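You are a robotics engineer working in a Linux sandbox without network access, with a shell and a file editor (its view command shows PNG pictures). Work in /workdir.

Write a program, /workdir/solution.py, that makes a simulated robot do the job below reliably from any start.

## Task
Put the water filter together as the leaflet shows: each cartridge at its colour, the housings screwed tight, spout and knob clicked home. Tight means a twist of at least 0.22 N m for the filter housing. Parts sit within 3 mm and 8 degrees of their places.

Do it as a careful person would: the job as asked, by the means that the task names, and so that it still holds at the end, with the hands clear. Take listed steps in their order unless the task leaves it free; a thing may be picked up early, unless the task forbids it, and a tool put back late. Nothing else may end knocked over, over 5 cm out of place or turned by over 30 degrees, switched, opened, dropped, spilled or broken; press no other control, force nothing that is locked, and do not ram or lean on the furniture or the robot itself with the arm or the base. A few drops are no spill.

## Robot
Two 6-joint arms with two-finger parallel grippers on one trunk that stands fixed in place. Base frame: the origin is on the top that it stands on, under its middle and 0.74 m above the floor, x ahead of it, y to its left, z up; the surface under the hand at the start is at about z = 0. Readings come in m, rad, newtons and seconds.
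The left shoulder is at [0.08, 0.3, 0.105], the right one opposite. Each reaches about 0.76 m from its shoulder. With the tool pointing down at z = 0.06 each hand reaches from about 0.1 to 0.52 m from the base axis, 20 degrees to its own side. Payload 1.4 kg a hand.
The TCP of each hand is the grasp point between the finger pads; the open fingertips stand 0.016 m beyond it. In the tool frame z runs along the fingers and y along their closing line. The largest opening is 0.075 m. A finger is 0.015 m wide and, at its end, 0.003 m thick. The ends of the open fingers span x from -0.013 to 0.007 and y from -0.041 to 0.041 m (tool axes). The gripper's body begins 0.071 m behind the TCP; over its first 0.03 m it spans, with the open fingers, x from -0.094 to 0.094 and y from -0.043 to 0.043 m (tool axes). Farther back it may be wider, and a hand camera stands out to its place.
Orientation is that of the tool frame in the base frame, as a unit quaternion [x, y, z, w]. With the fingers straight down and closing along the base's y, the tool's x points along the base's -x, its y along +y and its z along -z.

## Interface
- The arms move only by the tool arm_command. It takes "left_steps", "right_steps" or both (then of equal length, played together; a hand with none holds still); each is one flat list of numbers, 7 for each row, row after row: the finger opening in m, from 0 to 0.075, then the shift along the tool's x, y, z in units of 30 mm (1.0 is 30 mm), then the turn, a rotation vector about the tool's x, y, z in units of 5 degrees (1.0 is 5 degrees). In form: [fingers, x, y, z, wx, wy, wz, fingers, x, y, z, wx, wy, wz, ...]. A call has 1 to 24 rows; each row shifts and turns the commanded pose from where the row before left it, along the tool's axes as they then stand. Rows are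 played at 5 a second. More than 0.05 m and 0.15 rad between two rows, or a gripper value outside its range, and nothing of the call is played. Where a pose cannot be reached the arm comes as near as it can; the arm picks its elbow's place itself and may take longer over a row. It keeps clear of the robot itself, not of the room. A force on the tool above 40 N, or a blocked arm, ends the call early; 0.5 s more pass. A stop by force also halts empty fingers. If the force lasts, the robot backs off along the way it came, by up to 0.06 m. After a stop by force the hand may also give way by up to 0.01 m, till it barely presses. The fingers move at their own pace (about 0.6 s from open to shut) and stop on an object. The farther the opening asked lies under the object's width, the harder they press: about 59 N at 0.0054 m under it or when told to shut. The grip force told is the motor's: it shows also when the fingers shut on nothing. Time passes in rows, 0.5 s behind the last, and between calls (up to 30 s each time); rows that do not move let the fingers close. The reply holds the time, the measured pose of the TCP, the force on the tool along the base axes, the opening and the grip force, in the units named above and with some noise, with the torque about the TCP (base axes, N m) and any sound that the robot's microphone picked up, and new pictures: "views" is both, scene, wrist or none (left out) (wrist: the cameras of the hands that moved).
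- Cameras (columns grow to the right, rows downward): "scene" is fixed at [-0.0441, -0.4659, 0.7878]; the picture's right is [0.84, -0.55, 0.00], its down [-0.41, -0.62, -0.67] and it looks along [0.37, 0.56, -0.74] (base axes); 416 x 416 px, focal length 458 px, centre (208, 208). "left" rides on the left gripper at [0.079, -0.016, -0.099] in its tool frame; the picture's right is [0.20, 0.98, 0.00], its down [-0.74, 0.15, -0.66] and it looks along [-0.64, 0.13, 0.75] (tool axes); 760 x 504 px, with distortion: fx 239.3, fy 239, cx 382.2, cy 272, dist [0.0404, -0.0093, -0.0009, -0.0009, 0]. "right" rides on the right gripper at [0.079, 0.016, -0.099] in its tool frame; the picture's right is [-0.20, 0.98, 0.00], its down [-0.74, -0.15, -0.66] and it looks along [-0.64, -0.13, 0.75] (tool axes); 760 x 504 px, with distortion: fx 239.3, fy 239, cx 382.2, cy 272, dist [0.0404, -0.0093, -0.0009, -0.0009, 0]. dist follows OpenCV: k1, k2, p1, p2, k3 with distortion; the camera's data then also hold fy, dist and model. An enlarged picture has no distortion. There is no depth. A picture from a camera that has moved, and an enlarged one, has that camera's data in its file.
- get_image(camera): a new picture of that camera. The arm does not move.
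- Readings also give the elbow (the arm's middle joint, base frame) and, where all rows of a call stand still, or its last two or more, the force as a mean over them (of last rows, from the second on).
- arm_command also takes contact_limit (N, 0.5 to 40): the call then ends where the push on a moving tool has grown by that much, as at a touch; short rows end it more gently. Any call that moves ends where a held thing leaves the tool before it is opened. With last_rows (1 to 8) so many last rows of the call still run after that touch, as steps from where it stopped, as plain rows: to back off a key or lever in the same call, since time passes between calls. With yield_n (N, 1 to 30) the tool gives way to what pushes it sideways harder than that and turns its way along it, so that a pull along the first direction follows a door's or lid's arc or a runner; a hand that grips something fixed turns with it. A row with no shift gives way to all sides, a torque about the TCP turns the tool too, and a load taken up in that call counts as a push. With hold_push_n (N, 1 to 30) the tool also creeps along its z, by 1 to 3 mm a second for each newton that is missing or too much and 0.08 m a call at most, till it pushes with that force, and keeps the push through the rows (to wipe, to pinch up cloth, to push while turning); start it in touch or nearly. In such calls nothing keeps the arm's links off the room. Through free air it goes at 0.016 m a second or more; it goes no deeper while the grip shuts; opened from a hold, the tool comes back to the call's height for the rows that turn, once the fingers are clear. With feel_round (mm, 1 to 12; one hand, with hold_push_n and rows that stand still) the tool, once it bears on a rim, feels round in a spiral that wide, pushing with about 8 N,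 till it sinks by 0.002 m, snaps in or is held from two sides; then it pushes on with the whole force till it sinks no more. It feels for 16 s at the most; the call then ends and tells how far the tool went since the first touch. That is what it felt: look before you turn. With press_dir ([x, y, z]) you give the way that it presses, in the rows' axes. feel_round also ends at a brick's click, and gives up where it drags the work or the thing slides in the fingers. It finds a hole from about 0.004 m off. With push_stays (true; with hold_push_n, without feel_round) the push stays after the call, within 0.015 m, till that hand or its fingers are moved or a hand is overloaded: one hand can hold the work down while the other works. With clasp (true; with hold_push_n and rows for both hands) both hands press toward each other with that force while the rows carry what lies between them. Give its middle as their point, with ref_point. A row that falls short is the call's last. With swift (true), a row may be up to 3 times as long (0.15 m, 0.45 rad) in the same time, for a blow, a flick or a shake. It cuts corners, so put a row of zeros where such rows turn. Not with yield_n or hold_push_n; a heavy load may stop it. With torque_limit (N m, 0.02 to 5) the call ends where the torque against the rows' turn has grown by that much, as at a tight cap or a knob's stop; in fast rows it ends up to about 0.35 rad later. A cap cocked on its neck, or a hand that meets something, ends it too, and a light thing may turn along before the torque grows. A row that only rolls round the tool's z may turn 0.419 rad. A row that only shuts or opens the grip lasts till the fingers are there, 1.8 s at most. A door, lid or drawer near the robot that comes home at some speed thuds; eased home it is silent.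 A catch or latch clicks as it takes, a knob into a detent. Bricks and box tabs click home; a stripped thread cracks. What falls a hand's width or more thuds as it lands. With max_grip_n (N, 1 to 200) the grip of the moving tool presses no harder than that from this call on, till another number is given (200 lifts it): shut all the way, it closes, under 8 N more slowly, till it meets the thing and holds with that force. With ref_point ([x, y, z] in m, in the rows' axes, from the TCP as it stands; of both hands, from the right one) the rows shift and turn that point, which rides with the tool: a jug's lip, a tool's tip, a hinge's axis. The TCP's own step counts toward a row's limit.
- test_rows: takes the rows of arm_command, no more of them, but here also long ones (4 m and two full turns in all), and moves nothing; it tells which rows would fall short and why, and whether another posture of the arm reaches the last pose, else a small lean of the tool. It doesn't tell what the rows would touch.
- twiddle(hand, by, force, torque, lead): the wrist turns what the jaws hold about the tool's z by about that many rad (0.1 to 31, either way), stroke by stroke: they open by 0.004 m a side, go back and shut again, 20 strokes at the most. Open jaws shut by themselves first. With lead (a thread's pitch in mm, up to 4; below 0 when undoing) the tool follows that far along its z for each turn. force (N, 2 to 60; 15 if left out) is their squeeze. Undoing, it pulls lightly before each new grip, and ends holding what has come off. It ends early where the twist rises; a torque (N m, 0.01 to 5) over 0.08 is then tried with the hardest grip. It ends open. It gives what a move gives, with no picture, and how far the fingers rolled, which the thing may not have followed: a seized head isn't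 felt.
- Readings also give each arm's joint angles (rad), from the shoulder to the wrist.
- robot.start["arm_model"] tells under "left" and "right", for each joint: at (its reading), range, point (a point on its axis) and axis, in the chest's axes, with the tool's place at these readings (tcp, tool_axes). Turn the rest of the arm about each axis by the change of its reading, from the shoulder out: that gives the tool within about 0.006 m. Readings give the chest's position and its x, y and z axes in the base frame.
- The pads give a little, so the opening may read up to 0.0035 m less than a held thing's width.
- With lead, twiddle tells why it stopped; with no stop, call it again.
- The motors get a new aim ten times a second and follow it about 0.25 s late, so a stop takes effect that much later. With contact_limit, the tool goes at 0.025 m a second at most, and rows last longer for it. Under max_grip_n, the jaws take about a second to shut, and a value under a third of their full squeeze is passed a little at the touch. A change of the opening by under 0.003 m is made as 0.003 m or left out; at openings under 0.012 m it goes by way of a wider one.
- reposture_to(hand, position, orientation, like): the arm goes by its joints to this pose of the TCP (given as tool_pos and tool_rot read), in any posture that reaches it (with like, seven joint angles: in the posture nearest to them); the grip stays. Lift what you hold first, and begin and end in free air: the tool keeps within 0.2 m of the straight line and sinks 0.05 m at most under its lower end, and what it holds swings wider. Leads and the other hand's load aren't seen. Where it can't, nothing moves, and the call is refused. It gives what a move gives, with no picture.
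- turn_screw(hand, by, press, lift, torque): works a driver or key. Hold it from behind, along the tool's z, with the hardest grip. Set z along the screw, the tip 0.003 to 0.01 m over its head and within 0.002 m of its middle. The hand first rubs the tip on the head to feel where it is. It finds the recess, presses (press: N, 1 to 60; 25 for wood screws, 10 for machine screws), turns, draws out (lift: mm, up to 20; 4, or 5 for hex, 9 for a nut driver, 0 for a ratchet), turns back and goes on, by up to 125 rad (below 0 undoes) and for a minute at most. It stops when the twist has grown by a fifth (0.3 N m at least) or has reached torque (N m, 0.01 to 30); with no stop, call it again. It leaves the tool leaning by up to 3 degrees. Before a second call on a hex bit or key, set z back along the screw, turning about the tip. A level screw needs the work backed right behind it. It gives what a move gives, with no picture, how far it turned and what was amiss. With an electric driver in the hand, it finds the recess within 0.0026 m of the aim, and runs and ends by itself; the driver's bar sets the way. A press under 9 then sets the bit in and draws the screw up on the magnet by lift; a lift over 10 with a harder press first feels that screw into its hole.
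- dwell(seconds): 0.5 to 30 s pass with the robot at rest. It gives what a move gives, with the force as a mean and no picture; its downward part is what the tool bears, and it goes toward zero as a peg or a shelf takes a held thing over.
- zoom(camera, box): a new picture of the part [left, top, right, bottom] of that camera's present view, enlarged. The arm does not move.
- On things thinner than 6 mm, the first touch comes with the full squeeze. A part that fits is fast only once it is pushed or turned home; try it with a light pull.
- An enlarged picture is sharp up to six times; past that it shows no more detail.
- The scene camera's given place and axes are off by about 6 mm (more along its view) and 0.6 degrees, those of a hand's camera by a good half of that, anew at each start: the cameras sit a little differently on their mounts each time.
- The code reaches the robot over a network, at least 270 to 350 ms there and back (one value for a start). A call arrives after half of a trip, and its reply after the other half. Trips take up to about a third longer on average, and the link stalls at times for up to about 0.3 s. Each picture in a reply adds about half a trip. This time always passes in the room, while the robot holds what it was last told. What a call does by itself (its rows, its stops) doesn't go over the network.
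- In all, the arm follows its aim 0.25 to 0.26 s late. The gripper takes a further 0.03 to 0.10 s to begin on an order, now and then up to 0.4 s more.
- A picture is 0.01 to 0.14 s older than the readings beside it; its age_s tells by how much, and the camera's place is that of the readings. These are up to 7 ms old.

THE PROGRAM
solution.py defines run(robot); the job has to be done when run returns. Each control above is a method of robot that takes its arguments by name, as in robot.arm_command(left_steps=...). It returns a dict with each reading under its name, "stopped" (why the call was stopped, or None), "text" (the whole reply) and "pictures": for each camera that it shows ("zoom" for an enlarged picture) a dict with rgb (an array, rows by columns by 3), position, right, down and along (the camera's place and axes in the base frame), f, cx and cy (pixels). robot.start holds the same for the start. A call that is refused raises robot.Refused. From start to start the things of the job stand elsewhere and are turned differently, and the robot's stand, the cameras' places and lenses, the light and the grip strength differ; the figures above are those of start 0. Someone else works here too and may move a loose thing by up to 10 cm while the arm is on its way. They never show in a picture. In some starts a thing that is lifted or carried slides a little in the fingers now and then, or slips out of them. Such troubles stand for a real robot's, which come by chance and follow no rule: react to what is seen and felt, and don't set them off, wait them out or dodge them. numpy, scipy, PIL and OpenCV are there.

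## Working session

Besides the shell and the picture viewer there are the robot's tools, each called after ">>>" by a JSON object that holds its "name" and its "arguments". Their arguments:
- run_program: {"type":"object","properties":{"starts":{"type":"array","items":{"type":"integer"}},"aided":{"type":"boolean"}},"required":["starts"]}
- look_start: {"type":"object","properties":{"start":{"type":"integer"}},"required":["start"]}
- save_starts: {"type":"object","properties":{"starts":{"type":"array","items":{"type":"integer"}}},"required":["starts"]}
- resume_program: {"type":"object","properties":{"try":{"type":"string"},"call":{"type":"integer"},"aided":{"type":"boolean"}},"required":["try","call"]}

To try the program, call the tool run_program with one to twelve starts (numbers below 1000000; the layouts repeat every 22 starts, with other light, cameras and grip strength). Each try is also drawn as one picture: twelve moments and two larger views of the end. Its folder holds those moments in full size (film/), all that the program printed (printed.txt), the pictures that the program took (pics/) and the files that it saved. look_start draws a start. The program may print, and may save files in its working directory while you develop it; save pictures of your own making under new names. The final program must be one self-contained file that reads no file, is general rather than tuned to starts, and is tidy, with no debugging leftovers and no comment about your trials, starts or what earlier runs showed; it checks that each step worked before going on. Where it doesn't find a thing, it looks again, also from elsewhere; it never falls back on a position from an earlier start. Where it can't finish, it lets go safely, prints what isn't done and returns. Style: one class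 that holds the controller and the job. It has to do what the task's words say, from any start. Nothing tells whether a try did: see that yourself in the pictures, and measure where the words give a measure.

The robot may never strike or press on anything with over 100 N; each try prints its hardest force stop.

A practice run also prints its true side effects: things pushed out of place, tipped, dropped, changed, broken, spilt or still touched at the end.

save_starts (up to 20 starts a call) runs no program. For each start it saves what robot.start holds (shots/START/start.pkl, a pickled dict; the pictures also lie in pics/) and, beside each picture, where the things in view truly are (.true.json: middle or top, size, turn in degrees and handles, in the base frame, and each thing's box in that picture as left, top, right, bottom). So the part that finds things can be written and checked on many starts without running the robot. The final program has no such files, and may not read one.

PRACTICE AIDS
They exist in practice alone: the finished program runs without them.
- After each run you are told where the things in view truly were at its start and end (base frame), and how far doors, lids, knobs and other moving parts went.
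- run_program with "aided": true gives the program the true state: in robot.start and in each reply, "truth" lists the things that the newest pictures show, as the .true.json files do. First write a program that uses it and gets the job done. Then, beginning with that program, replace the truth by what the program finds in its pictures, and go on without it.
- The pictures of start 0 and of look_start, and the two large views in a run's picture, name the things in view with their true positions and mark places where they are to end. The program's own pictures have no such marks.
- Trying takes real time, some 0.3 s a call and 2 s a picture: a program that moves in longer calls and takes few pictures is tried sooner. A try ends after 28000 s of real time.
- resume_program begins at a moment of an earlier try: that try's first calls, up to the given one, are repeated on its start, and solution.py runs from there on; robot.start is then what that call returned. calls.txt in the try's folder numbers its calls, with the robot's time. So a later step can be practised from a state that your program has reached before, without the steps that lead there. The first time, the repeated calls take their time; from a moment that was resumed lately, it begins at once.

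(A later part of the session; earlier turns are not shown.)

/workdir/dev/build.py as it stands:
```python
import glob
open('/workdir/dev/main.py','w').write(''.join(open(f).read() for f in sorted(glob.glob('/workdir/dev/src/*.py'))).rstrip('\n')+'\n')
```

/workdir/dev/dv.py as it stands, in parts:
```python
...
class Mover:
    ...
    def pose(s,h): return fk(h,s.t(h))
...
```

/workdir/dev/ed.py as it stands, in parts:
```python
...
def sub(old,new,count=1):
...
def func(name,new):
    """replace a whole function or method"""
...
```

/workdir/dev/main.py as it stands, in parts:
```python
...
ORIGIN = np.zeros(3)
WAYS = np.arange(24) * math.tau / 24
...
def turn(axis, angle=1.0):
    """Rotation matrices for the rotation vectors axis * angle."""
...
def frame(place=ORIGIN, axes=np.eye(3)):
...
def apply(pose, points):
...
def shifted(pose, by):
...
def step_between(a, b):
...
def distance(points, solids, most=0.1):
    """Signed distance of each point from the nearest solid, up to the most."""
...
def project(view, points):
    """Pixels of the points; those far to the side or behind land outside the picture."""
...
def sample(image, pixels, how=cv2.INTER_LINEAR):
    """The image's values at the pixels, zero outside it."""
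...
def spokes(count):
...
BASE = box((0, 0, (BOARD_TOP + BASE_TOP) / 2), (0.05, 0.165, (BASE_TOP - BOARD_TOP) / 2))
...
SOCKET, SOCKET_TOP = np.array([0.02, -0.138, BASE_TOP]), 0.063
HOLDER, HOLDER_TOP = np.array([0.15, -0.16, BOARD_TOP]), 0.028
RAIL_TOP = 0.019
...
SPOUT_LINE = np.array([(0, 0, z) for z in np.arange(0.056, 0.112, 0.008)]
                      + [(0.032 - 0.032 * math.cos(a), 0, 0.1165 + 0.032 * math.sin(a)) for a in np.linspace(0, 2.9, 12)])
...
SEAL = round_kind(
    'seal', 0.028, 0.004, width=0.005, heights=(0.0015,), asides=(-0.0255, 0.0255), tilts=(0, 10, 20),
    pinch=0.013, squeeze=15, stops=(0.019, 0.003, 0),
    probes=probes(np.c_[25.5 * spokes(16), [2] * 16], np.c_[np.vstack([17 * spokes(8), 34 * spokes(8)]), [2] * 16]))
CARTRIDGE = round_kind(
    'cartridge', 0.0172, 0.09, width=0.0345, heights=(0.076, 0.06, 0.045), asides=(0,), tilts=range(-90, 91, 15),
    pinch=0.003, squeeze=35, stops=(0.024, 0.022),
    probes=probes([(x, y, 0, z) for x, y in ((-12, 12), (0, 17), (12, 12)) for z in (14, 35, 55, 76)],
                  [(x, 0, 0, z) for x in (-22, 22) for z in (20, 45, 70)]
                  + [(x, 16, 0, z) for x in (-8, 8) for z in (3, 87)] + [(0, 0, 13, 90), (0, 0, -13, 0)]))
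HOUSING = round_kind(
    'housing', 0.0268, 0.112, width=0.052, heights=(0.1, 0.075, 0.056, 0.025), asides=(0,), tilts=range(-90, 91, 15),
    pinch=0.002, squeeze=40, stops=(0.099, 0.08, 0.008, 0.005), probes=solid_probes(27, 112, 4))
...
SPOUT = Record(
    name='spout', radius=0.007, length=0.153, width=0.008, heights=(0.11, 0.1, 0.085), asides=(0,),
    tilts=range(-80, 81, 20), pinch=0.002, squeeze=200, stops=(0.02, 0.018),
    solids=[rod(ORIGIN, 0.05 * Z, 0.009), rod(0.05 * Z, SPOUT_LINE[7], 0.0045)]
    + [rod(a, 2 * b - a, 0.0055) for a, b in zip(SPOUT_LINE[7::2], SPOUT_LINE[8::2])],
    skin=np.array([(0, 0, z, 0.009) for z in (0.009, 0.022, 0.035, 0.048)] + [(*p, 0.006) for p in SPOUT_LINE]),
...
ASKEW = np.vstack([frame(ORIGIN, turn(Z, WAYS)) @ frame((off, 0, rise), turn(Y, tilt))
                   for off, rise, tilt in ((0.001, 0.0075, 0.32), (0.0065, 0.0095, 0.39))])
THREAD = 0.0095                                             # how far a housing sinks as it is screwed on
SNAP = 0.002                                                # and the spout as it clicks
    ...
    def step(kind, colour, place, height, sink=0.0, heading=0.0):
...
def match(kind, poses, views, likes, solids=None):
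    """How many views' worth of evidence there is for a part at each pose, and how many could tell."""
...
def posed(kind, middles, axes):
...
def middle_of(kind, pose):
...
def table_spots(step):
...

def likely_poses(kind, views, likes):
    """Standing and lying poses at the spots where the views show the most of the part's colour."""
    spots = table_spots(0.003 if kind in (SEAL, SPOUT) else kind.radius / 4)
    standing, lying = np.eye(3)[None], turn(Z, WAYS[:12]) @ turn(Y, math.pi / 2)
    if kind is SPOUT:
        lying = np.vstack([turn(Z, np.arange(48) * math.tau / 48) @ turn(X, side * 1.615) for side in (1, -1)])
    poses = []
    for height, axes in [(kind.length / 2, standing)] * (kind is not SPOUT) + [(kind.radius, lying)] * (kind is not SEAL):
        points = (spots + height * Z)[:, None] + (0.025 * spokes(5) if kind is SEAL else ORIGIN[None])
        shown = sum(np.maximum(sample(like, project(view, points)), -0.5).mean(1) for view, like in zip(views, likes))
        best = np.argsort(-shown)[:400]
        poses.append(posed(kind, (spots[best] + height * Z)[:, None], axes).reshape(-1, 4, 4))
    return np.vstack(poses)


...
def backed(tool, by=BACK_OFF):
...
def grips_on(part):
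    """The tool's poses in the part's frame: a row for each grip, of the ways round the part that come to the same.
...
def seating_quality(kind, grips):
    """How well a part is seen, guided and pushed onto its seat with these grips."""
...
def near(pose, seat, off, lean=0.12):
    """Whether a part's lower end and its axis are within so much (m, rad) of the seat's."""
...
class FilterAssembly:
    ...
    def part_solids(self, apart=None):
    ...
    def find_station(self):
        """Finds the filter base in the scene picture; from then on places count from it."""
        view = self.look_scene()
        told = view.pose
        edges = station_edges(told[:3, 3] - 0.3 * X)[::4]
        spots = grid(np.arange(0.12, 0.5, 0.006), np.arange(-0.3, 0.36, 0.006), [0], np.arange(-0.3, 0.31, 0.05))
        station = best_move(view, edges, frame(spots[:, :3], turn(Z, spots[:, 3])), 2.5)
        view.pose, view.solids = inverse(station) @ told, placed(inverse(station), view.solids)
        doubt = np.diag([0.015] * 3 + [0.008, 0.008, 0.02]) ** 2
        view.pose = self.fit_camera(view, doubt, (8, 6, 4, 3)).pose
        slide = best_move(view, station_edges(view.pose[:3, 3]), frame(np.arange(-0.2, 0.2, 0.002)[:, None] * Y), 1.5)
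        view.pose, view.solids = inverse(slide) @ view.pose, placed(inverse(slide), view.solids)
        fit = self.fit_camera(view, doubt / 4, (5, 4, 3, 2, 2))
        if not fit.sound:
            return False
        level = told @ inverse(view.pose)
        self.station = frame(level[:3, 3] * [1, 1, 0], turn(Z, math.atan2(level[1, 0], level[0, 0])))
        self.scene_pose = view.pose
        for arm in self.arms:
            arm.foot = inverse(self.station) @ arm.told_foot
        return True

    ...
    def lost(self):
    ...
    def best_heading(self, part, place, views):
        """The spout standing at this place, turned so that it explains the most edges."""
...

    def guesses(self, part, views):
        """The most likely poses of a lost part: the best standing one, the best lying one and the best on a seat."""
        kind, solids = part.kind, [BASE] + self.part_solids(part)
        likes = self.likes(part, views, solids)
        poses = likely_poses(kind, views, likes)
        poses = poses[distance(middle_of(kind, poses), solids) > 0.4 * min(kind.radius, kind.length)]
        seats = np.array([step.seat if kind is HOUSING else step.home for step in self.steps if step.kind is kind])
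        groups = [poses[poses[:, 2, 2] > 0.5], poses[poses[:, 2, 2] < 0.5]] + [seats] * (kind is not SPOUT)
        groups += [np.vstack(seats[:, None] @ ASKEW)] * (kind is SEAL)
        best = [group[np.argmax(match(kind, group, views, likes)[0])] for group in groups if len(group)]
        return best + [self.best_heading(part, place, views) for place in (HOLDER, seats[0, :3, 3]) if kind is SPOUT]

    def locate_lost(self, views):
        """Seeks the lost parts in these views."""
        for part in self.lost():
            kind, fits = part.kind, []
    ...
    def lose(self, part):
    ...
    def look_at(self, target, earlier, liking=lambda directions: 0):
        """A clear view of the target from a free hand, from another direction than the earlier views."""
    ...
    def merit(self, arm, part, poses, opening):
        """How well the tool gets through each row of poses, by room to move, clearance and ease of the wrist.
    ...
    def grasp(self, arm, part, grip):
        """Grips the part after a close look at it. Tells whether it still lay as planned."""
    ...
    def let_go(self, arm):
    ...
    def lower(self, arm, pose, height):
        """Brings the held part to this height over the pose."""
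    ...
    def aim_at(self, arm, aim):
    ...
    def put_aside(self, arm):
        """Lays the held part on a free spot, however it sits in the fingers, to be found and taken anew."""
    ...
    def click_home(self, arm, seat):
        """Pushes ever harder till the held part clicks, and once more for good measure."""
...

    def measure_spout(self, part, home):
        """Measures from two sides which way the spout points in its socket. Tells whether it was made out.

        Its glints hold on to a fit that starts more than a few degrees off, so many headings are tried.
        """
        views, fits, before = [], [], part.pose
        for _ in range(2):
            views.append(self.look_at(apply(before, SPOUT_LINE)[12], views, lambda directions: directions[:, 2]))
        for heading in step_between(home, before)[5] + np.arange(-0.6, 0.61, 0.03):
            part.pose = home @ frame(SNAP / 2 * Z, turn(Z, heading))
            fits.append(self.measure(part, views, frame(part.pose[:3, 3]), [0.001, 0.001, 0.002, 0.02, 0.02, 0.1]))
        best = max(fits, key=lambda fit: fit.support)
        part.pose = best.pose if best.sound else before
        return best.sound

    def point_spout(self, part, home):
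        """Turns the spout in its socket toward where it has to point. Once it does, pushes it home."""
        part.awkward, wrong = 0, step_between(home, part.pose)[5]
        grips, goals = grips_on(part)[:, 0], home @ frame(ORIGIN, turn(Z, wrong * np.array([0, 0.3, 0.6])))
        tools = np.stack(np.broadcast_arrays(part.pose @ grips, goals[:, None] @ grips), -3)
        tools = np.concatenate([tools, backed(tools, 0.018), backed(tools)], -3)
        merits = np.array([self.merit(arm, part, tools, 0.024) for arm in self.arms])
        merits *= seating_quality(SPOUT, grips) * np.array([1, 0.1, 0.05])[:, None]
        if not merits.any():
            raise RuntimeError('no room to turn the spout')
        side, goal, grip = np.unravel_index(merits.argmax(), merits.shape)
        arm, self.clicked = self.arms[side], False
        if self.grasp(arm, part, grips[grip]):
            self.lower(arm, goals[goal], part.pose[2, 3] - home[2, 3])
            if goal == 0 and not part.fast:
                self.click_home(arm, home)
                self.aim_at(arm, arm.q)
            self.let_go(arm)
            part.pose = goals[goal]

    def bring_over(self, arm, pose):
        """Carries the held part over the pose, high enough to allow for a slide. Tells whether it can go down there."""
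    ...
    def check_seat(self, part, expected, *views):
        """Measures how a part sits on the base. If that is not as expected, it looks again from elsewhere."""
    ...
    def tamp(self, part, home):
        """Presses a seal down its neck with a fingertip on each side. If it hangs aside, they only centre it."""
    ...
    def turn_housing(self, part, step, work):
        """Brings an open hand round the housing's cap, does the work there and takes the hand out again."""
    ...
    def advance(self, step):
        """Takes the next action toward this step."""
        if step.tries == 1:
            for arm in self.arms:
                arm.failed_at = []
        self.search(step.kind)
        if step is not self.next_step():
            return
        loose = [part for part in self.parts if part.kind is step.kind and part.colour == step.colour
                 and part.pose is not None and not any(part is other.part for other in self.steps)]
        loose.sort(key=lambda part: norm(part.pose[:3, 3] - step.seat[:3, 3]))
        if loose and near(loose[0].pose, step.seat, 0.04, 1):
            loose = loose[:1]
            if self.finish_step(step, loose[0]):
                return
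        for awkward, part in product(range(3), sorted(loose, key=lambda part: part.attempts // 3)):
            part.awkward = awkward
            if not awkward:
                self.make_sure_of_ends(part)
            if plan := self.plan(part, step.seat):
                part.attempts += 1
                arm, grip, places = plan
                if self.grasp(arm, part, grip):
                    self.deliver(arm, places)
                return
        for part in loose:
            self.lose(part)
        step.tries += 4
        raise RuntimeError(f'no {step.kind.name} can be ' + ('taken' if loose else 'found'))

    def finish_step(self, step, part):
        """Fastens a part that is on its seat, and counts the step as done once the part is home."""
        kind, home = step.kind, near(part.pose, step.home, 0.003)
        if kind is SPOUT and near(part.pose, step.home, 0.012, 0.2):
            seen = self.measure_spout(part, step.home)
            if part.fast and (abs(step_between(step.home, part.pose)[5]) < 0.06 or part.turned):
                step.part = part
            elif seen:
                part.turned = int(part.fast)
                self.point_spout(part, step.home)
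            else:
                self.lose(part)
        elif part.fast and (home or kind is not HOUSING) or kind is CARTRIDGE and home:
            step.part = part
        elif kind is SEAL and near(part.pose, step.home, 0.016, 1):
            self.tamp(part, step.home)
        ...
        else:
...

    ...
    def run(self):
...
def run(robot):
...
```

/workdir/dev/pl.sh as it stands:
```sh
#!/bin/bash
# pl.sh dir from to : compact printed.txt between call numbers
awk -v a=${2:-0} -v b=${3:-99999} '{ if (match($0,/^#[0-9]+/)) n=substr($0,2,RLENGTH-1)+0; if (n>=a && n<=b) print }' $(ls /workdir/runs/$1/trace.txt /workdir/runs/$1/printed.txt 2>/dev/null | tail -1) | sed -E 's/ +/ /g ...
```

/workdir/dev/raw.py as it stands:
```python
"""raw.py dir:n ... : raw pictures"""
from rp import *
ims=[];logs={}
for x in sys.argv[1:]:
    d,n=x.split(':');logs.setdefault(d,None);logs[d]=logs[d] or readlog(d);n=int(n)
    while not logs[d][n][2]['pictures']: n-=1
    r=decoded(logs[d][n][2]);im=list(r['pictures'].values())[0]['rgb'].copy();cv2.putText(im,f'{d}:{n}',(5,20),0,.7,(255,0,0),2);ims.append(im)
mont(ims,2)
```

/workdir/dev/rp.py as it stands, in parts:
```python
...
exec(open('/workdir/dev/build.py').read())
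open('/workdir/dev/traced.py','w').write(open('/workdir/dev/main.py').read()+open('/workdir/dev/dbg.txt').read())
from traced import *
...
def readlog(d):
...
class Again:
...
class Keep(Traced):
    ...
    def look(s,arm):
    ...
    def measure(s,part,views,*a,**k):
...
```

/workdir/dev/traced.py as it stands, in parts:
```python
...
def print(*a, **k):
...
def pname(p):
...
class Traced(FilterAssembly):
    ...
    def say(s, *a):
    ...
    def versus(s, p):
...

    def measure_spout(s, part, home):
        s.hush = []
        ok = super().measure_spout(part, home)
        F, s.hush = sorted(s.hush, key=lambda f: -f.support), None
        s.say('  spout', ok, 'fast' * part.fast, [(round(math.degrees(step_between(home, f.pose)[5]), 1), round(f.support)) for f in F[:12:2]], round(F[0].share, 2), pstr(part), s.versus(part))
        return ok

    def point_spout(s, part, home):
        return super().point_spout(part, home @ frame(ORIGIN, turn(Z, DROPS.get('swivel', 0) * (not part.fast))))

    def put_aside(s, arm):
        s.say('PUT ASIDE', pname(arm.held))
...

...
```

```bash
cd /workdir/dev; N=400 ./pl.sh 051_start57 43 | cut -c1-190 | grep -v "look \|UNSOUND"; N=400 ./pl.sh 051_start59 43 | cut -c1-190| grep -v "look \|UNSOUND"; grep "  spout" /workdir/runs/051_*/trace.txt | sed -E 's/ +/ /g'
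```

```text
#45 150s prepared; station [277.4 94.4 0. ] []
 chrome spout [150.7 -159.5 12.5] ax [-2. -68. 998.] vote inf 
 teal knob [171.3 -50.1 10. ] ax [-0. 0. 1000.] vote 1.0 
 blue housing [21.8 -332.5 36.8] ax [991. 136. -0.] vote 1.58 
 blue housing [-0.3 -294.2 36.8] ax [-614. 789. 0.] vote 1.7 
 blue housing [-127.8 -316.8 36.8] ax [824. -567. -0.] vote 0.57 
 red cartridge [-119.8 319.7 17.2] ax [-983. 184. 0.] vote inf 
 yellow cartridge [-15.4 224.5 10. ] ax [0. 0. 1000.] vote inf 
 black cartridge [49.4 274.3 10. ] ax [0. 0. 1000.] vote inf 
 black seal [134.9 102.7 19. ] ax [-0. -0. 1000.] vote inf 
 black seal [134.9 10.8 19. ] ax [0. 0. 1000.] vote inf 
 black seal [134.8 194.6 19. ] ax [-0. 0. 1000.] vote inf 
#45 150s === step 0 chrome spout try 1
#46 150s take chrome spout [150.7 -159.5 12.5] ax [-2. -68. 998.] right tilt 40 at [0.5 -0. 112.2]
 chrome spout n1 82 0.78 0.96/0.60 [150.2 -159.4 10.8] ax [2. -67. 998.] moved [-0.2 0.2 -1.7] yaw -89.7/-90.0 ERR [0.5 -0.6 0.7] tilt 3.8/4
#53 199s shut 7.8 58.2
 inspect H0 [59, 53, 45] 0.87 of 70 [148.3 -159.4 37.6] ax [10. -59. 998.] moved [-0.3 -0.3 -0.2] yaw -89.9/-90.0 ERR [1.2 0. 0.7] tilt 3.4/3
 inspect H0 [51, 43, 39] 0.74 of 70 [19. -138.7 99.9] ax [8. 3. 1000.] moved [-0.1 0.1 -0. ] yaw -89.7/-90.0 ERR [0.8 0.6 2. ] tilt 0.5/0
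#63 220s lower 20.0 [20.1 -137. 67.9] ax [1. -3. 1000.]
Setback: TEST DROP blind.
#63 220s === recover
 inspect H0 [65, 59, 53] 0.84 of 70 [21.2 -137.8 77.3] ax [-3. 2. 1000.] moved [-0.1 0. -0. ] yaw -90.0/-90.0 ERR [-0. 0.3 2.4] tilt 0.2/0
Setback: TEST DROP blind.
#66 230s PUT ASIDE chrome spout
#72 252s LOST chrome spout [103.7 -381.6 7. ] ax [-241. -908. 342.]
#72 252s === step 0 chrome spout try 3
 chrome spout n2 155 0.79 0.56/1.36 [80. -376. 14.] ax [-127. -986. -112.] moved [1.8 -1.9 -1.6] yaw 173.0/173.0 ERR [0.2 -3.3 -1.5] tilt 96.4/92
 chrome spout n1 59 0.48 0.37/0.60 [22.1 -136.2 46.5] ax [-50. 6. 999.] moved [1.6 -1. 0.6] yaw 134.5/173.0 ERR [-43.1 332. 116.3] tilt 2.9/92
 chrome spout n3 227 0.73 0.75/2.43 [79.2 -374.4 10.5] ax [-120. -991. -59.] moved [1.5 -3.7 -1.1] yaw 173.1/173.0 ERR [-0.1 -2.2 -2.2] tilt 93.4/92
 chrome spout n1 59 0.48 0.37/0.60 [22.1 -136.2 46.5] ax [-50. 6. 999.] moved [1.6 -1. 0.6] yaw 134.5/173.0 ERR [-43.1 332. 116.3] tilt 2.9/92
 chrome spout n4 315 0.73 1.50/3.29 [79.7 -375. 9.7] ax [-125. -991. -53.] moved [1.6 -1.3 -1.4] yaw 172.8/173.0 ERR [0. -2.6 -3. ] tilt 93.0/92
 chrome spout n1 59 0.48 0.37/0.60 [22.1 -136.2 46.5] ax [-50. 6. 999.] moved [1.6 -1. 0.6] yaw 134.5/173.0 ERR [-43.1 332. 116.3] tilt 2.9/92
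#79 276s take chrome spout [79.7 -375. 9.7] ax [-125. -991. -53.] right AWKWARDAWKWARD tilt 60 at [-0. -9. 91.4]
 chrome spout n1 83 0.85 -0.05/0.74 [78.8 -376.5 11.9] ax [-123. -991. -53.] moved [-0.7 -1.6 2.2] yaw 172.7/173.0 ERR [-0.6 -4.1 -2.6] tilt 93.1/92
#88 305s shut 7.8 57.7
 inspect H1 [18, 19, 14] 0.65 of 63 [81. -375.6 41.8] ax [-139. -988. -71.] moved [0.5 1.4 -0.4] yaw 171.6/174.0 ERR [-0.5 -2.5 -2.3] tilt 94.1/93
 inspect H0 [36, 28, 25] 0.71 of 63 [19. -143.3 99.7] ax [-1. 38. 999.] moved [0.4 0. -0.2] yaw -88.9/-96.0 ERR [1.4 0.7 3.7] tilt 2.2/3
#100 338s lower 20.0 [18.7 -140.1 67. ] ax [5. 9. 1000.]
 inspect H1 [37, 39, 35] 0.83 of 63 [18.3 -140.3 66.5] ax [10. 13. 1000.] moved [0.3 0.4 -0.1] yaw -87.3/-97.0 ERR [2.5 0.8 2.8] tilt 1.0/1
#107 350s lower 18.0 [18.8 -138.2 64.9] ax [7. 3. 1000.]
#109 353s press 2.5 [18.9 -138.4 49.6] ax [5. 4. 1000.] [-1.2, 0.3, 4.3] 
 chrome spout n1 68 0.67 0.75/0.60 [19.8 -138.2 48.7] ax [42. -9. 999.] moved [3. -0.8 0.6] yaw -93.4/-100.0 ERR [5.4 -0.8 1.4] tilt 2.5/0
#113 359s === step 0 chrome spout try 4
#121 386s spout True [(-8.8, 110), (-8.7, 110), (-17.7, 97), (-13.6, 84), (-19.2, 79), (-14.7, 74)] 0.74 [20.6 -137.7 45.8] ax [3. 12. 1000.] yaw -98.8/-100.0 ERR [0.4 1.
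#121 386s take chrome spout [20.6 -137.7 45.8] ax [3. 12. 1000.] left tilt 40 at [-0.5 0. 87.2]
 chrome spout n1 82 0.77 0.95/0.60 [20.6 -138.2 48.3] ax [-7. -27. 1000.] moved [-0.8 -3.4 2.4] yaw -98.0/-100.0 ERR [0.1 -2. 0.5] tilt 1.6/0
#134 425s shut 7.8 57.9
#137 430s lower 2.3 [19.2 -139. 48.9] ax [-5. 1. 1000.]
#138 432s press 12 [20.8 -134.2 44.3] ax [2. -15. 1000.] [0.7, -0.8, 13.3] 
 #139 heard: snap
#139 434s press 16 [20.7 -134.9 42. ] ax [0. -9. 1000.] [-1.3, 0.6, 18.2] CLICK
#140 435s press 19 [19.6 -132.6 37.1] ax [4. -20. 1000.] [0.8, -1.0, 20.8] CLICK
#143 442s === step 0 chrome spout try 5
#149 460s spout True fast [(14.7, 121), (14.7, 121), (14.6, 120), (14.7, 117), (2.6, 71), (1.8, 69)] 0.79 [20. -137.7 47.3] ax [3. -3. 1000.] yaw -75.3/-75.0 ERR [-0.4 0.
#149 460s take chrome spout [20. -137.7 47.3] ax [3. -3. 1000.] left tilt 40 at [-0.5 0. 87.2]
 chrome spout n1 75 0.71 0.83/0.60 [20.1 -137.6 47. ] ax [13. -40. 999.] moved [1. -2.7 -0.4] yaw -74.8/-75.0 ERR [0.8 -2.7 -0.3] tilt 2.4/0
#159 491s shut 7.8 57.8
#165 499s lower 1.0 [17.6 -140.8 47. ] ax [22. 5. 1000.]
#167 504s === step 0 chrome spout try 6
#173 518s spout True fast [(15.3, 119), (15.5, 116), (15.6, 115), (15.5, 115), (15.8, 112), (16.7, 81)] 0.7 [19.8 -137. 47.1] ax [9. -12. 1000.] yaw -74.7/-75.0 ERR [0.1 
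The filter is put together.
#175 534s end; cpu 192
#44 135s prepared; station [232.1 50. -0. ] []
 chrome spout [150.1 -159.5 12.1] ax [4. -68. 998.] vote inf 
 teal knob [199.3 -22.6 10. ] ax [0. -0. 1000.] vote 1.0 
 blue housing [-34.8 -225.2 10. ] ax [0. -0. 1000.] vote 4.83 
 blue housing [70.5 -279.1 10. ] ax [-0. -0. 1000.] vote 0.89 
 blue housing [-40.9 -412.2 36.8] ax [-14. 1000. -0.] vote 0.0 
 red cartridge [-66.5 381.9 17.2] ax [72. 997. -0.] vote inf 
 yellow cartridge [-57.4 232.7 10. ] ax [-0. -0. 1000.] vote inf 
 black cartridge [60.5 248.6 10. ] ax [-0. 0. 1000.] vote inf 
 black seal [134.8 10.7 19. ] ax [-0. 0. 1000.] vote inf 
 black seal lost vote 0.0 
 black seal lost vote 0.0 
#44 135s === step 0 chrome spout try 1
#45 135s take chrome spout [150.1 -159.5 12.1] ax [4. -68. 998.] right tilt 40 at [0.5 -0. 112.2]
 chrome spout n1 79 0.75 0.90/0.60 [149.5 -159.4 10.4] ax [8. -73. 997.] moved [-0.4 -0.3 -1.8] yaw -90.2/-90.0 ERR [0.1 -0.1 0.1] tilt 4.2/4
#53 185s shut 7.7 56.3
 inspect H0 [30, 23, 19] 0.66 of 71 [150. -161.5 39.5] ax [9. -62. 998.] moved [-0.3 -0.5 -0.6] yaw -89.8/-90.0 ERR [0.7 -0.3 0.6] tilt 3.6/4
 inspect H0 [64, 56, 51] 0.83 of 71 [19.9 -140.2 100.7] ax [-4. 6. 1000.] moved [-0.1 0.1 -0.1] yaw -90.1/-91.0 ERR [0.5 -0.8 1.9] tilt 0.4/1
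#61 204s lower 20.0 [19.5 -138.1 67.9] ax [1. -0. 1000.]
 inspect H0 [67, 60, 54] 0.89 of 70 [19.9 -138.3 68.2] ax [-4. 4. 1000.] moved [0. -0. 0.2] yaw -89.7/-90.0 ERR [0.7 0.1 2.3] tilt 0.4/0
#65 211s lower 18.0 [19.4 -138. 66.7] ax [-1. 1. 1000.]
#67 215s press 2.5 [19.6 -140. 48.7] ax [2. 6. 1000.] [1.1, 0.1, 4.6] 
 chrome spout n1 80 0.75 0.91/0.60 [20. -138.1 46.6] ax [6. 40. 999.] moved [0.5 3. -1.4] yaw -90.1/-91.0 ERR [1.4 3.1 0.7] tilt 2.3/0
#71 220s === step 0 chrome spout try 2
#77 235s spout True [(-0.6, 113), (-0.5, 112), (-0.4, 102), (-9.3, 66), (-7.5, 63), (3.4, 60)] 0.78 [20.3 -138.1 47.8] ax [-1. -6. 1000.] yaw -90.6/-91.0 ERR [0.9 -0.5 0.
#77 235s take chrome spout [20.3 -138.1 47.8] ax [-1. -6. 1000.] left tilt 40 at [-0.5 0. 87.2]
 chrome spout n1 68 0.65 0.70/0.60 [19.9 -138.4 48.1] ax [4. -20. 1000.] moved [-0. -1.4 0.3] yaw -90.5/-91.0 ERR [0.9 -2. 0.5] tilt 1.2/0
#85 265s shut 7.7 57.0
#91 274s lower 2.1 [21.8 -138.3 48.8] ax [-4. 2. 1000.]
#92 276s press 12 [21.8 -136. 44.2] ax [-6. -11. 1000.] [0.7, -1.6, 12.8] 
#93 277s press 16 [21.3 -134.9 42.3] ax [-5. -12. 1000.] [1.0, 0.1, 18.8] 
 #94 heard: snap
#94 279s press 19 [20.6 -134. 38.4] ax [-6. -18. 1000.] [1.1, 0.3, 20.9] CLICK
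#95 280s press 22 [20.2 -133.2 33.9] ax [-2. -24. 1000.] [-0.2, -0.5, 23.5] CLICK
#98 287s === step 0 chrome spout try 3
#104 302s spout True fast [(17.6, 95), (17.8, 95), (18.1, 88), (18.4, 81), (8.8, 44), (32.6, 35)] 0.74 [18.9 -136.8 47.4] ax [15. -14. 1000.] yaw -72.4/-72.0 ERR [-0.2 0.
#104 302s take chrome spout [18.9 -136.8 47.4] ax [15. -14. 1000.] left tilt 40 at [-0.5 0. 87.2]
 chrome spout n1 78 0.74 0.87/0.60 [19.7 -136. 45.8] ax [31. -80. 996.] moved [2.1 -4.2 -1.8] yaw -72.3/-72.0 ERR [2. -3.8 -3. ] tilt 4.9/0
#114 330s shut 7.7 56.9
#116 333s RESYNC left [4.6 0.8 -2.3 4. 17.7 52.1] [1.9, -8.5, 1.1]
#121 340s lower -0.2 [17.6 -144. 47.5] ax [20. 20. 1000.]
 #122 left hand out of reach, approached as far as the arm can: row 1 (row 1: the arm can't take that pose from this posture; short by 0.0 m and 0.087 rad)
#124 347s RESYNC left [-8.5 -2.7 9.6 -4.8 -0.2 -6.3] [-1.4, -1.3, -1.4]
#125 349s === step 0 chrome spout try 4
#132 370s spout True fast [(17.4, 100), (17.4, 95), (17.6, 94), (17.6, 93), (30.3, 54), (9.0, 50)] 0.77 [20.2 -137.9 46.2] ax [5. 0. 1000.] yaw -72.6/-72.0 ERR [0.2 -0.6 
The filter is put together.
#134 387s end; cpu 154
/workdir/runs/051_start57/trace.txt:#121 386s spout True [(-8.8, 110), (-8.7, 110), (-17.7, 97), (-13.6, 84), (-19.2, 79), (-14.7, 74)] 0.74 [ 20.6 -137.7 45.8] ax [ 3. 12. 1000.] yaw -98.8/-100.0 ERR [ 0.4 1.5 -0.8] tilt 0.7/0
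/workdir/runs/051_start57/trace.txt:#149 460s spout True fast [(14.7, 121), (14.7, 121), (14.6, 120), (14.7, 117), (2.6, 71), (1.8, 69)] 0.79 [ 20. -137.7 47.3] ax [ 3. -3. 1000.] yaw -75.3/-75.0 ERR [-0.4 0. 1.2] tilt 0.2/0
/workdir/runs/051_start57/trace.txt:#173 518s spout True fast [(15.3, 119), (15.5, 116), (15.6, 115), (15.5, 115), (15.8, 112), (16.7, 81)] 0.7 [ 19.8 -137. 47.1] ax [ 9. -12. 1000.] yaw -74.7/-75.0 ERR [0.1 0. 0.6] tilt 0.9/0
/workdir/runs/051_start59/trace.txt:#77 235s spout True [(-0.6, 113), (-0.5, 112), (-0.4, 102), (-9.3, 66), (-7.5, 63), (3.4, 60)] 0.78 [ 20.3 -138.1 47.8] ax [ -1. -6. 1000.] yaw -90.6/-91.0 ERR [ 0.9 -0.5 0.6] tilt 0.3/0
/workdir/runs/051_start59/trace.txt:#104 302s spout True fast [(17.6, 95), (17.8, 95), (18.1, 88), (18.4, 81), (8.8, 44), (32.6, 35)] 0.74 [ 18.9 -136.8 47.4] ax [ 15. -14. 1000.] yaw -72.4/-72.0 ERR [-0.2 0.4 0.8] tilt 1.2/0
/workdir/runs/051_start59/trace.txt:#132 370s spout True fast [(17.4, 100), (17.4, 95), (17.6, 94), (17.6, 93), (30.3, 54), (9.0, 50)] 0.77 [ 20.2 -137.9 46.2] ax [ 5. 0. 1000.] yaw -72.6/-72.0 ERR [ 0.2 -0.6 0.1] tilt 0.3/0
```

```bash
cd /workdir/dev; N=400 ./pl.sh 051_start59 0 44 | grep -E "seal|look" | cut -c1-150; python raw.py 051_start59:44 051_start59:12 051_start59:30 051_start59:36
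```

```text
#7 24s look l 237 0.91 
#10 34s look l 199 0.92 
#12 38s look l 241 0.93 
#15 48s look l 215 0.84 
#18 58s look l 229 0.9 
#20 63s look l 230 0.88 
#22 66s look l 219 0.87 
#25 79s look r 250 0.9 
#28 89s look r 238 0.95 
#30 93s look r 229 0.84 
#33 104s look r 214 0.83 
#36 114s look r 258 0.86 
#38 117s look r 232 0.84 
#41 126s look r 223 0.83 
 black seal n15 623 0.68 3.52/6.96 [134.8 10.7 17.5] ax [9. -6. 1000.] moved [0.3 1.2 -1.5] 
 black seal n15 131 0.26 -7.15/8.27 UNSOUND [1.2 -44. 51.1] ax [-80. 62. 995.] moved [1. 0.1 5.6] 
 black seal n15 136 0.22 -9.59/10.79 UNSOUND [1. -42.4 54. ] ax [-252. -83. 964.] moved [1.9 2.3 1. ] 
 black seal n15 118 0.22 -2.69/8.96 UNSOUND [-15.1 37.8 46.9] ax [-139. 62. 988.] moved [0.1 1.5 1.4] 
 black seal n15 130 0.26 -6.99/8.32 UNSOUND [-0.2 -45. 50.8] ax [22. 139. 990.] moved [-0.2 -0.8 5.3] 
 black seal n15 136 0.22 -9.59/10.79 UNSOUND [1. -42.4 54. ] ax [-252. -83. 964.] moved [1.9 2.3 1. ] 
 black seal n15 122 0.22 -2.73/8.91 UNSOUND [-15.1 37.8 47. ] ax [-139. 57. 989.] moved [0.2 1.4 1.5] 
 black seal n15 131 0.26 -7.15/8.27 UNSOUND [1.2 -44. 51.1] ax [-80. 62. 995.] moved [1. 0.1 5.6] 
 black seal n15 136 0.22 -9.59/10.79 UNSOUND [1. -42.4 54. ] ax [-252. -83. 964.] moved [1.9 2.3 1. ] 
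 black seal [134.8 10.7 19. ] ax [-0. 0. 1000.] vote inf 
 black seal lost vote 0.0 
 black seal lost vote 0.0 
```

```bash
cd /workdir/dev; cat > e.py <<'E'
from ed import *
func('likely_poses','''def likely_poses(kind, spots, views, likes):
    """Standing poses and lying poses at those of the spots where the views show the most of the part's colour."""
    standing, lying = np.eye(3)[None], turn(Z, WAYS[:12]) @ turn(Y, math.pi / 2)
    if kind is SPOUT:
        lying = np.vstack([turn(Z, np.arange(48) * math.tau / 48) @ turn(X, side * 1.615) for side in (1, -1)])
    for height, axes in [(kind.length / 2, standing)] * (kind is not SPOUT) + [(kind.radius, lying)] * (kind is not SEAL):
        points = (spots + height * Z)[:, None] + (0.025 * spokes(5) if kind is SEAL else ORIGIN[None])
        shown = sum(np.maximum(sample(like, project(view, points)), -0.5).mean(1) for view, like in zip(views, likes))
        best = np.argsort(-shown)[:min(400, len(spots) // 15)]
        yield posed(kind, (spots[best] + height * Z)[:, None], axes).reshape(-1, 4, 4)
''')
func('guesses','''    def guesses(self, part, views):
        """The most likely poses of a lost part: standing and lying, beside the base and on it, and on a seat."""
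        kind, others = part.kind, self.part_solids(part)
        spots = table_spots(0.003 if kind in (SEAL, SPOUT) else kind.radius / 4)
        high, groups = spots[:, 2] > RAIL_TOP + 0.01, []
        for area, screens in ((spots[~high], others + [BASE]), (spots[high], others)):
            likes = self.likes(part, views, screens)
            for poses in likely_poses(kind, area, views, likes):
                free = distance(middle_of(kind, poses), others + [BASE]) > 0.4 * min(kind.radius, kind.length)
                groups.append((poses[free], likes))
        seats = np.array([step.seat if kind is HOUSING else step.home for step in self.steps if step.kind is kind])
        groups += [(seats, likes)] * (kind is not SPOUT) + [(np.vstack(seats[:, None] @ ASKEW), likes)] * (kind is SEAL)
        best = [poses[np.argmax(match(kind, poses, views, likes)[0])] for poses, likes in groups if len(poses)]
        return best + [self.best_heading(part, place, views) for place in (HOLDER, SOCKET) if kind is SPOUT]
''')
func('measure_spout','''    def measure_spout(self, part, home):
        """Measures from two sides which way the spout points in its socket.

        Its glints hold on to a fit that starts more than a few degrees off, so many headings are tried.
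        """
        views, fits = [], []
        for _ in range(2):
            views.append(self.look_at(apply(part.pose, SPOUT_LINE)[12], views, lambda directions: directions[:, 2]))
        for heading in step_between(home, part.pose)[5] + np.arange(-0.6, 0.61, 0.03):
            part.pose = home @ frame(SNAP * Z, turn(Z, heading))
            fits.append(self.measure(part, views, frame(part.pose[:3, 3]), [0.001, 0.001, 0.002, 0.02, 0.02, 0.1]))
        self.believe(part, max(fits, key=lambda fit: fit.support))
''')
sub("""        if not fit.sound:
            self.lose(part)
            raise RuntimeError(f'the {part.kind.name} is not where it was')
        part.pose = fit.pose
""","""        self.believe(part, fit)

    def believe(self, part, fit):
        if not fit.sound:
            self.lose(part)
            raise RuntimeError(f'the {part.kind.name} is not where it was')
        part.pose = fit.pose
""")
func('point_spout','''    def point_spout(self, part, home):
        """Turns the spout in its socket toward where it has to point. Once it does, pushes it home, which locks it."""
        self.measure_spout(part, home)
        part.awkward, wrong = 0, step_between(home, part.pose)[5]
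        grips, goals = grips_on(part)[:, 0], home @ frame(ORIGIN, turn(Z, wrong * np.array([0, 0.3, 0.6])))
        tools = np.stack(np.broadcast_arrays(part.pose @ grips, goals[:, None] @ grips), -3)
        tools = np.concatenate([tools, backed(tools, 0.018), backed(tools)], -3)
        merits = np.array([self.merit(arm, part, tools, 0.024) for arm in self.arms])
        merits *= seating_quality(SPOUT, grips) * np.array([1, 0.1, 0.05])[:, None]
        if not merits.any():
            raise RuntimeError('no room to turn the spout')
        side, goal, grip = np.unravel_index(merits.argmax(), merits.shape)
        arm, self.clicked = self.arms[side], False
        if self.grasp(arm, part, grips[grip]):
            self.lower(arm, goals[goal], part.pose[2, 3] - home[2, 3])
            if abs(wrong) < 0.08:
                self.click_home(arm, goals[goal])
                self.aim_at(arm, arm.q)
            self.let_go(arm)
            self.check_seat(part, shifted(goals[goal], 0 if part.fast else SNAP * Z), self.look(arm))
''')
func('finish_step','''    def finish_step(self, step, part):
        """Fastens a part that is on its seat, and counts the step as done once the part is home."""
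        kind, home = step.kind, near(part.pose, step.home, 0.003)
        if part.fast and (home or kind is not HOUSING) or kind is CARTRIDGE and home:
            step.part = part
        elif kind is SEAL and near(part.pose, step.home, 0.016, 1):
            self.tamp(part, step.home)
        elif kind is HOUSING and part.turned is not None and near(part.pose, step.home, THREAD + 0.004, 0.1):
            self.turn_housing(part, step, self.unscrew if part.fast or part.turned > 4.5 else self.screw_down)
        elif kind is SPOUT and near(part.pose, step.home, 0.012, 0.2):
            self.point_spout(part, step.home)
        else:
            return False
        return True
''')
E
python e.py; python - <<'E'
import re
d=open('/workdir/dev/dbg.txt').read()
a=d.index("    def measure_spout(s, part, home):");b=d.index("    def put_aside(s, arm):")
d=d[:a]+'''    def measure_spout(s, part, home):
        s.hush = F = []
        try:
            super().measure_spout(part, home)
        finally:
            s.hush = None
        F.sort(key=lambda f: -f.support)
        s.say('  spout', s.versus(part), [(round(math.degrees(step_between(home, f.pose)[5]), 1), round(f.support)) for f in F[:12:2]], round(F[0].share, 2))

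'''+d[b:]
open('/workdir/dev/dbg.txt','w').write(d)
E
cat > a.py <<'E'
from rp import *
import io,contextlib,time
class P(Keep):
    def advance(s,step): raise Stop
for d in sys.argv[1:]:
    log=readlog(d);t=time.process_time()
    j=P(Again(log,0,99));j.views={};j.fits=[]
    with contextlib.redirect_stdout(io.StringIO()) as o:
        try: j.run()
        except Stop: pass
    T=log[0][2].get('truth',[])
    print(d,j.robot.n,'DIV' if 'DIVERGED' in o.getvalue() else '',round(time.process_time()-t),'lost',[pname(p) for p in j.lost()],'worst sound scores',sorted([round(f.fit.score,1) for f in j.fits if f.fit.sound])[:14],flush=True)
E
python a.py 051_start59 051_start57 050_start39 050_start47 > x1.txt 2>&1 & python a.py 050_start52 044_start23 044_start24 044_start26; wait; cat x1.txt
```

```text
051_start59 44  137 lost [] worst sound scores [np.float64(2.2), np.float64(2.2), np.float64(2.4), np.float64(2.5), np.float64(2.5), np.float64(2.7), np.float64(3.5), np.float64(7.2), np.float64(7.8), np.float64(8.1), np.float64(8.3), np.float64(9.0), np.float64(9.1), 9.8]
051_start57 45  122 lost [] worst sound scores [np.float64(2.6), np.float64(3.1), np.float64(3.8), np.float64(4.1), np.float64(5.8), np.float64(7.3), np.float64(7.5), np.float64(7.8), np.float64(8.2), 9.5, np.float64(10.7), np.float64(10.9)]
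050_start39 43  115 lost [] worst sound scores [np.float64(2.7), np.float64(2.8), np.float64(4.0), np.float64(4.6), np.float64(5.5), np.float64(6.5), 6.6, np.float64(7.6), np.float64(8.1), np.float64(8.3), np.float64(8.5), np.float64(9.2), np.float64(10.0)]
050_start47 42  137 lost ['blue housing'] worst sound scores [np.float64(2.2), np.float64(3.1), np.float64(3.4), np.float64(3.8), np.float64(8.2), np.float64(9.1), 9.6, np.float64(10.3), np.float64(10.4), np.float64(10.8), np.float64(10.9)]Traceback (most recent call last):
  File "/workdir/dev/a.py", line 1, in <module>
    from rp import *
  File "/workdir/dev/rp.py", line 6, in <module>
    from traced import *
  File "/workdir/dev/traced.py", line 19, in <module>
NameError: name 'np' is not defined
```

```bash
cd /workdir/dev; N=400 ./pl.sh 050_start47 0 60 | grep -E "housing|prepared" | cut -c1-150; python a.py 050_start52 044_start23 044_start24 044_start26 | sed 's/np.float64//g'
```

```text
 blue housing n9 74 0.13 -1.21/6.40 UNSOUND [-48.5 -321.1 17.3] ax [-193. -149. 970.] moved [-7.4 0. 5.6] 
 blue housing n14 724 0.73 9.08/11.52 [34.4 -303. 36.2] ax [769. 639. -0.] moved [2. 2. -0.6] 
 blue housing n15 132 0.12 -12.15/12.47 UNSOUND [20.3 -41.8 81.6] ax [-231. -147. 962.] moved [7.4 -6. 20.5] 
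 blue housing n4 2 0.08 0.00/0.00 UNSOUND [-249.1 -122. 3.2] ax [-86. 8. 996.] moved [-1.1 0.2 2.9] 
 blue housing n14 567 0.65 8.23/10.40 [-130.9 -243.5 35.4] ax [955. 297. 7.] moved [1.2 2.1 -1. ] 
 blue housing n15 124 0.11 -11.54/11.54 UNSOUND [23.1 -41.9 83.8] ax [-351. -181. 919.] moved [3.4 -8. 20.3] 
 blue housing n4 9 0.24 -0.02/0.00 UNSOUND [-252.4 -121.8 0.9] ax [14. -13. 1000.] moved [1.2 -0.8 0.9] 
 blue housing n11 111 0.26 1.46/4.34 UNSOUND [-45.4 -347.5 34.8] ax [-298. 948. 112.] moved [-3.6 8.2 4.3] 
 blue housing n15 136 0.12 -11.54/11.54 UNSOUND [19.5 -46.7 83. ] ax [-296. -130. 946.] moved [2.9 -10. 21. ] 
#42 123s prepared; station [266.1 97.1 0. ] ['yellow', 'black', 'red']
 blue housing [34.4 -303. 36.8] ax [769. 639. -0.] vote 0.0 
 blue housing [-130.9 -243.5 36.8] ax [955. 297. -0.] vote 0.0 
 blue housing lost vote 0.0 
 blue housing n1 0 0.00 0.02/0.02 UNSOUND [-293.1 -68.1 0. ] ax [0. 0. 1000.] moved [0. 0. 0.] ERR [-214.1 158.9 19. ] tilt 0.0/90
 blue housing n1 0 0.00 0.00/0.00 UNSOUND [-154.8 -651. 26.8] ax [1000. 0. 0.] moved [0. 0. 0.] ERR [-43.8 -290. -10.2] tilt 90.0/102
 blue housing n2 33 0.19 -1.89/1.89 UNSOUND [-9.9 -53. 56.9] ax [133. 132. 982.] moved [-2.5 -1.6 -3. ] ERR [76.5 181.4 75. ] tilt 10.8/90
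 blue housing n1 0 0.00 0.02/0.02 UNSOUND [-293.1 -68.1 0. ] ax [0. 0. 1000.] moved [0. 0. 0.] ERR [-214.1 158.9 19. ] tilt 0.0/90
 blue housing n1 27 0.53 0.32/0.60 [-98.5 -439. 26. ] ax [418. 908. -24.] moved [-3.2 1.6 -2.2] ERR [-20.1 -27.1 -12.4] tilt 91.4/102
 blue housing n3 40 0.16 -2.49/2.50 UNSOUND [-1.6 -52.2 56.6] ax [14. 116. 993.] moved [-0.9 -1.7 -2.8] ERR [78.1 181.3 75.2] tilt 6.7/90
 blue housing n1 0 0.00 0.02/0.02 UNSOUND [-293.1 -68.1 0. ] ax [0. 0. 1000.] moved [0. 0. 0.] ERR [-214.1 158.9 19. ] tilt 0.0/90
 blue housing n1 24 0.47 0.36/0.66 [-98.9 -439.1 25.2] ax [446. 895. 21.] moved [-1.9 0.8 -0.4] ERR [-18.9 -28. -10.6] tilt 88.8/102
 blue housing n4 41 0.15 -2.38/2.51 UNSOUND [-27.2 -45.1 54.3] ax [292. 76. 954.] moved [-10.8 3.1 -7.3] ERR [68.2 186.1 70.7] tilt 17.5/90
 blue housing n1 0 0.00 0.02/0.02 UNSOUND [-293.1 -68.1 0. ] ax [0. 0. 1000.] moved [0. 0. 0.] ERR [-214.1 158.9 19. ] tilt 0.0/90
 blue housing n1 29 0.58 0.19/0.64 [-97.9 -439.3 26.1] ax [389. 921. -33.] moved [-4.2 2.1 -2.5] ERR [-21.1 -26.7 -12.7] tilt 91.9/102
 blue housing n5 42 0.13 -3.78/3.78 UNSOUND [0.6 -42.6 56.9] ax [-22. 14. 1000.] moved [-0.6 2.2 -2.1] ERR [78.4 185.2 75.9] tilt 1.5/90
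 blue housing n1 0 0.00 0.02/0.02 UNSOUND [-293.1 -68.1 0. ] ax [0. 0. 1000.] moved [0. 0. 0.] ERR [-214.1 158.9 19. ] tilt 0.0/90
 blue housing n2 130 0.93 1.13/1.67 [-51.7 -412.5 24.9] ax [-68. 973. 221.] moved [-3.6 11.6 10.5] ERR [-0.5 3. 0.3] tilt 77.2/102
 blue housing n6 33 0.10 -3.61/3.74 UNSOUND [-4.3 -59.5 77.8] ax [16. 97. 995.] moved [-3.4 -10.1 18.5] ERR [75.6 172.9 96.5] tilt 5.6/90
050_start52 45  146 lost [] worst sound scores [(2.2), (2.3), (3.4), (4.1), (4.5), (6.8), (7.4), 8.4, (9.1), (10.1), (10.1), (10.5)]
044_start23 42  143 lost [] worst sound scores [(3.2), (3.2), (3.4), (3.7), (6.4), (6.9), 7.9, (8.0), (8.2), (8.3), (8.9), (9.8)]
044_start24 43  147 lost [] worst sound scores [(2.7), (3.4), (4.2), (4.8), (6.3), (8.2), (8.3), (8.6), (8.8), 9.3, (10.7), (12.0), (12.5)]
044_start26 42  121 lost [] worst sound scores [(3.0), (3.2), (3.2), (3.3), (4.1), (4.2), (5.3), (6.0), (6.9), (9.2), 10.0, (10.7), (11.2)]
```

```bash
cd /workdir/dev; awk 'length>120{print FILENAME":"FNR": "$0}' src/*.py; python -m pyflakes main.py 2>&1 | head; grep -n -i "start\b" main.py | grep "#\|\"\"\"" 
```

```text
src/20_arm.py:17: ARM_BALLS = {1: [(0, 0, 0.185), (0, 0, 0.264)], 2: [(0.03, 0, 0.05), (0.1, 0, 0.055), (0.17, 0, 0.06), (0.245, 0, 0.06)],
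src/20_arm.py:185:                   box((-0.018, 0, -0.016), (0.028, reach - 0.012, 0.033)), box((0.05, 0, -0.114), (0.055, 0.032, 0.018))]}
src/30_vision.py:114:     strip = sum(sample(view.image, (pixels + k * along)[:, None] + offsets[:, None] * across[:, None]) for k in (-1, 0, 1)) / 3
src/40_product.py:18: RAILS = [box((0.135, y + side, 0.0145), (0.031, 0.002, 0.0045)) for y in (0.195, 0.103, 0.011) for side in (-0.0135, 0.0135)]
src/40_product.py:31: TINTS = {'yellow': (0.2, -0.98, 0.25), 'red': (0.96, -0.29, 0.4), 'blue': (-0.75, 0.66, 0.12), 'teal': (-0.99, -0.1, 0.4)}
src/40_product.py:37:                       + [(0.032 - 0.032 * math.cos(a), 0, 0.1165 + 0.032 * math.sin(a)) for a in np.linspace(0, 2.9, 12)])
src/40_product.py:119:     return edge_rows(rim[:, :3] + rounding * normal, rim[:, 3:6], normal, colour, (dot(normal, out) > 0) & (normal @ way > 0))
src/40_product.py:126:     rows = [line(low + radius * out, high + radius * out, count, out, colour, norm(eye[:2]) > 1.2 * radius) for out in sides]
src/40_product.py:143:         bores = [circle(z * Z, 0.0063, 12, -LIGHT, way * unit(eye - z * Z)[2] > 0.35) for z, way in ((0, -1), (0.09, 1))]
src/50_finding.py:11:     around, ground = (cv2.morphologyEx(light, how, np.ones((17, 17), np.uint8)) for how in (cv2.MORPH_CLOSE, cv2.MORPH_OPEN))
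src/50_finding.py:102:     for height, axes in [(kind.length / 2, standing)] * (kind is not SPOUT) + [(kind.radius, lying)] * (kind is not SEAL):
src/60_motion.py:186:                   for solids, slope in ((self.obstacles(arm, arm.held, self.other(arm).q), 0.1), ([CLUTTER], climb)) if slope]
src/60_motion.py:193:             free = np.all([self.clearance(arm, q, solids, balls) > np.minimum(room, (gaps - 0.002 + slope * away).min(1))
src/60_motion.py:213:             target = np.clip(arm.q + self.random.uniform(-0.1, 1.1) * (goal - arm.q) + spread, LOWEST + 0.08, HIGHEST - 0.08)
src/70_looking.py:47:             arm.sightings.append(Record(q=view.q, way=view.way, pose=view.pose, weight=view.fit.weight, pull=view.fit.pull))
src/70_looking.py:108:                 by_error = camera_model(arm, q[i], np.sign(q[i] - arm.q))[1] / np.array([0.001] * 3 + [0.003] * 3)[:, None]
src/72_parts.py:53:         traces = [[trace(view, edges, 2) for view, edges in self.edges_seen(part, pose, views) if len(edges)] for pose in poses]
src/72_parts.py:114:             merits = news + liking(directions) + 0.5 * directions[:, 2] - hidden(target, cameras[:, :3, 3], solids) - trouble
src/72_parts.py:130:         last = [part.last_place for part in self.lost() if part.kind is wanted and part.last_place is not None] + [ORIGIN]
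src/72_parts.py:159:                 score, telling = match(part.kind, shifted(part.pose, about), [view], self.likes(part, [view]), self.hiding(part))
src/72_parts.py:174:             fit = self.measure(part, [view], frame(middle_of(part.kind, part.pose)), [0.005, 0.005, 0.0025, lean, lean, turning])
src/90_job.py:42:                 aside, down = np.maximum((aside, down), 0.004 * (part.kind is KNOB))     # so small that it is hard to range
src/90_job.py:106:         spots = np.reshape(self.free_spots(part.kind, min(part.kind.length / 2 + part.kind.radius, 0.06), 1), (-1, 1, 3))
src/90_job.py:326:         """Turns the housing on bit by bit in a firm grip. Tells whether the twist rose well past that of a tight one."""
python3.13: No module named pyflakes
```

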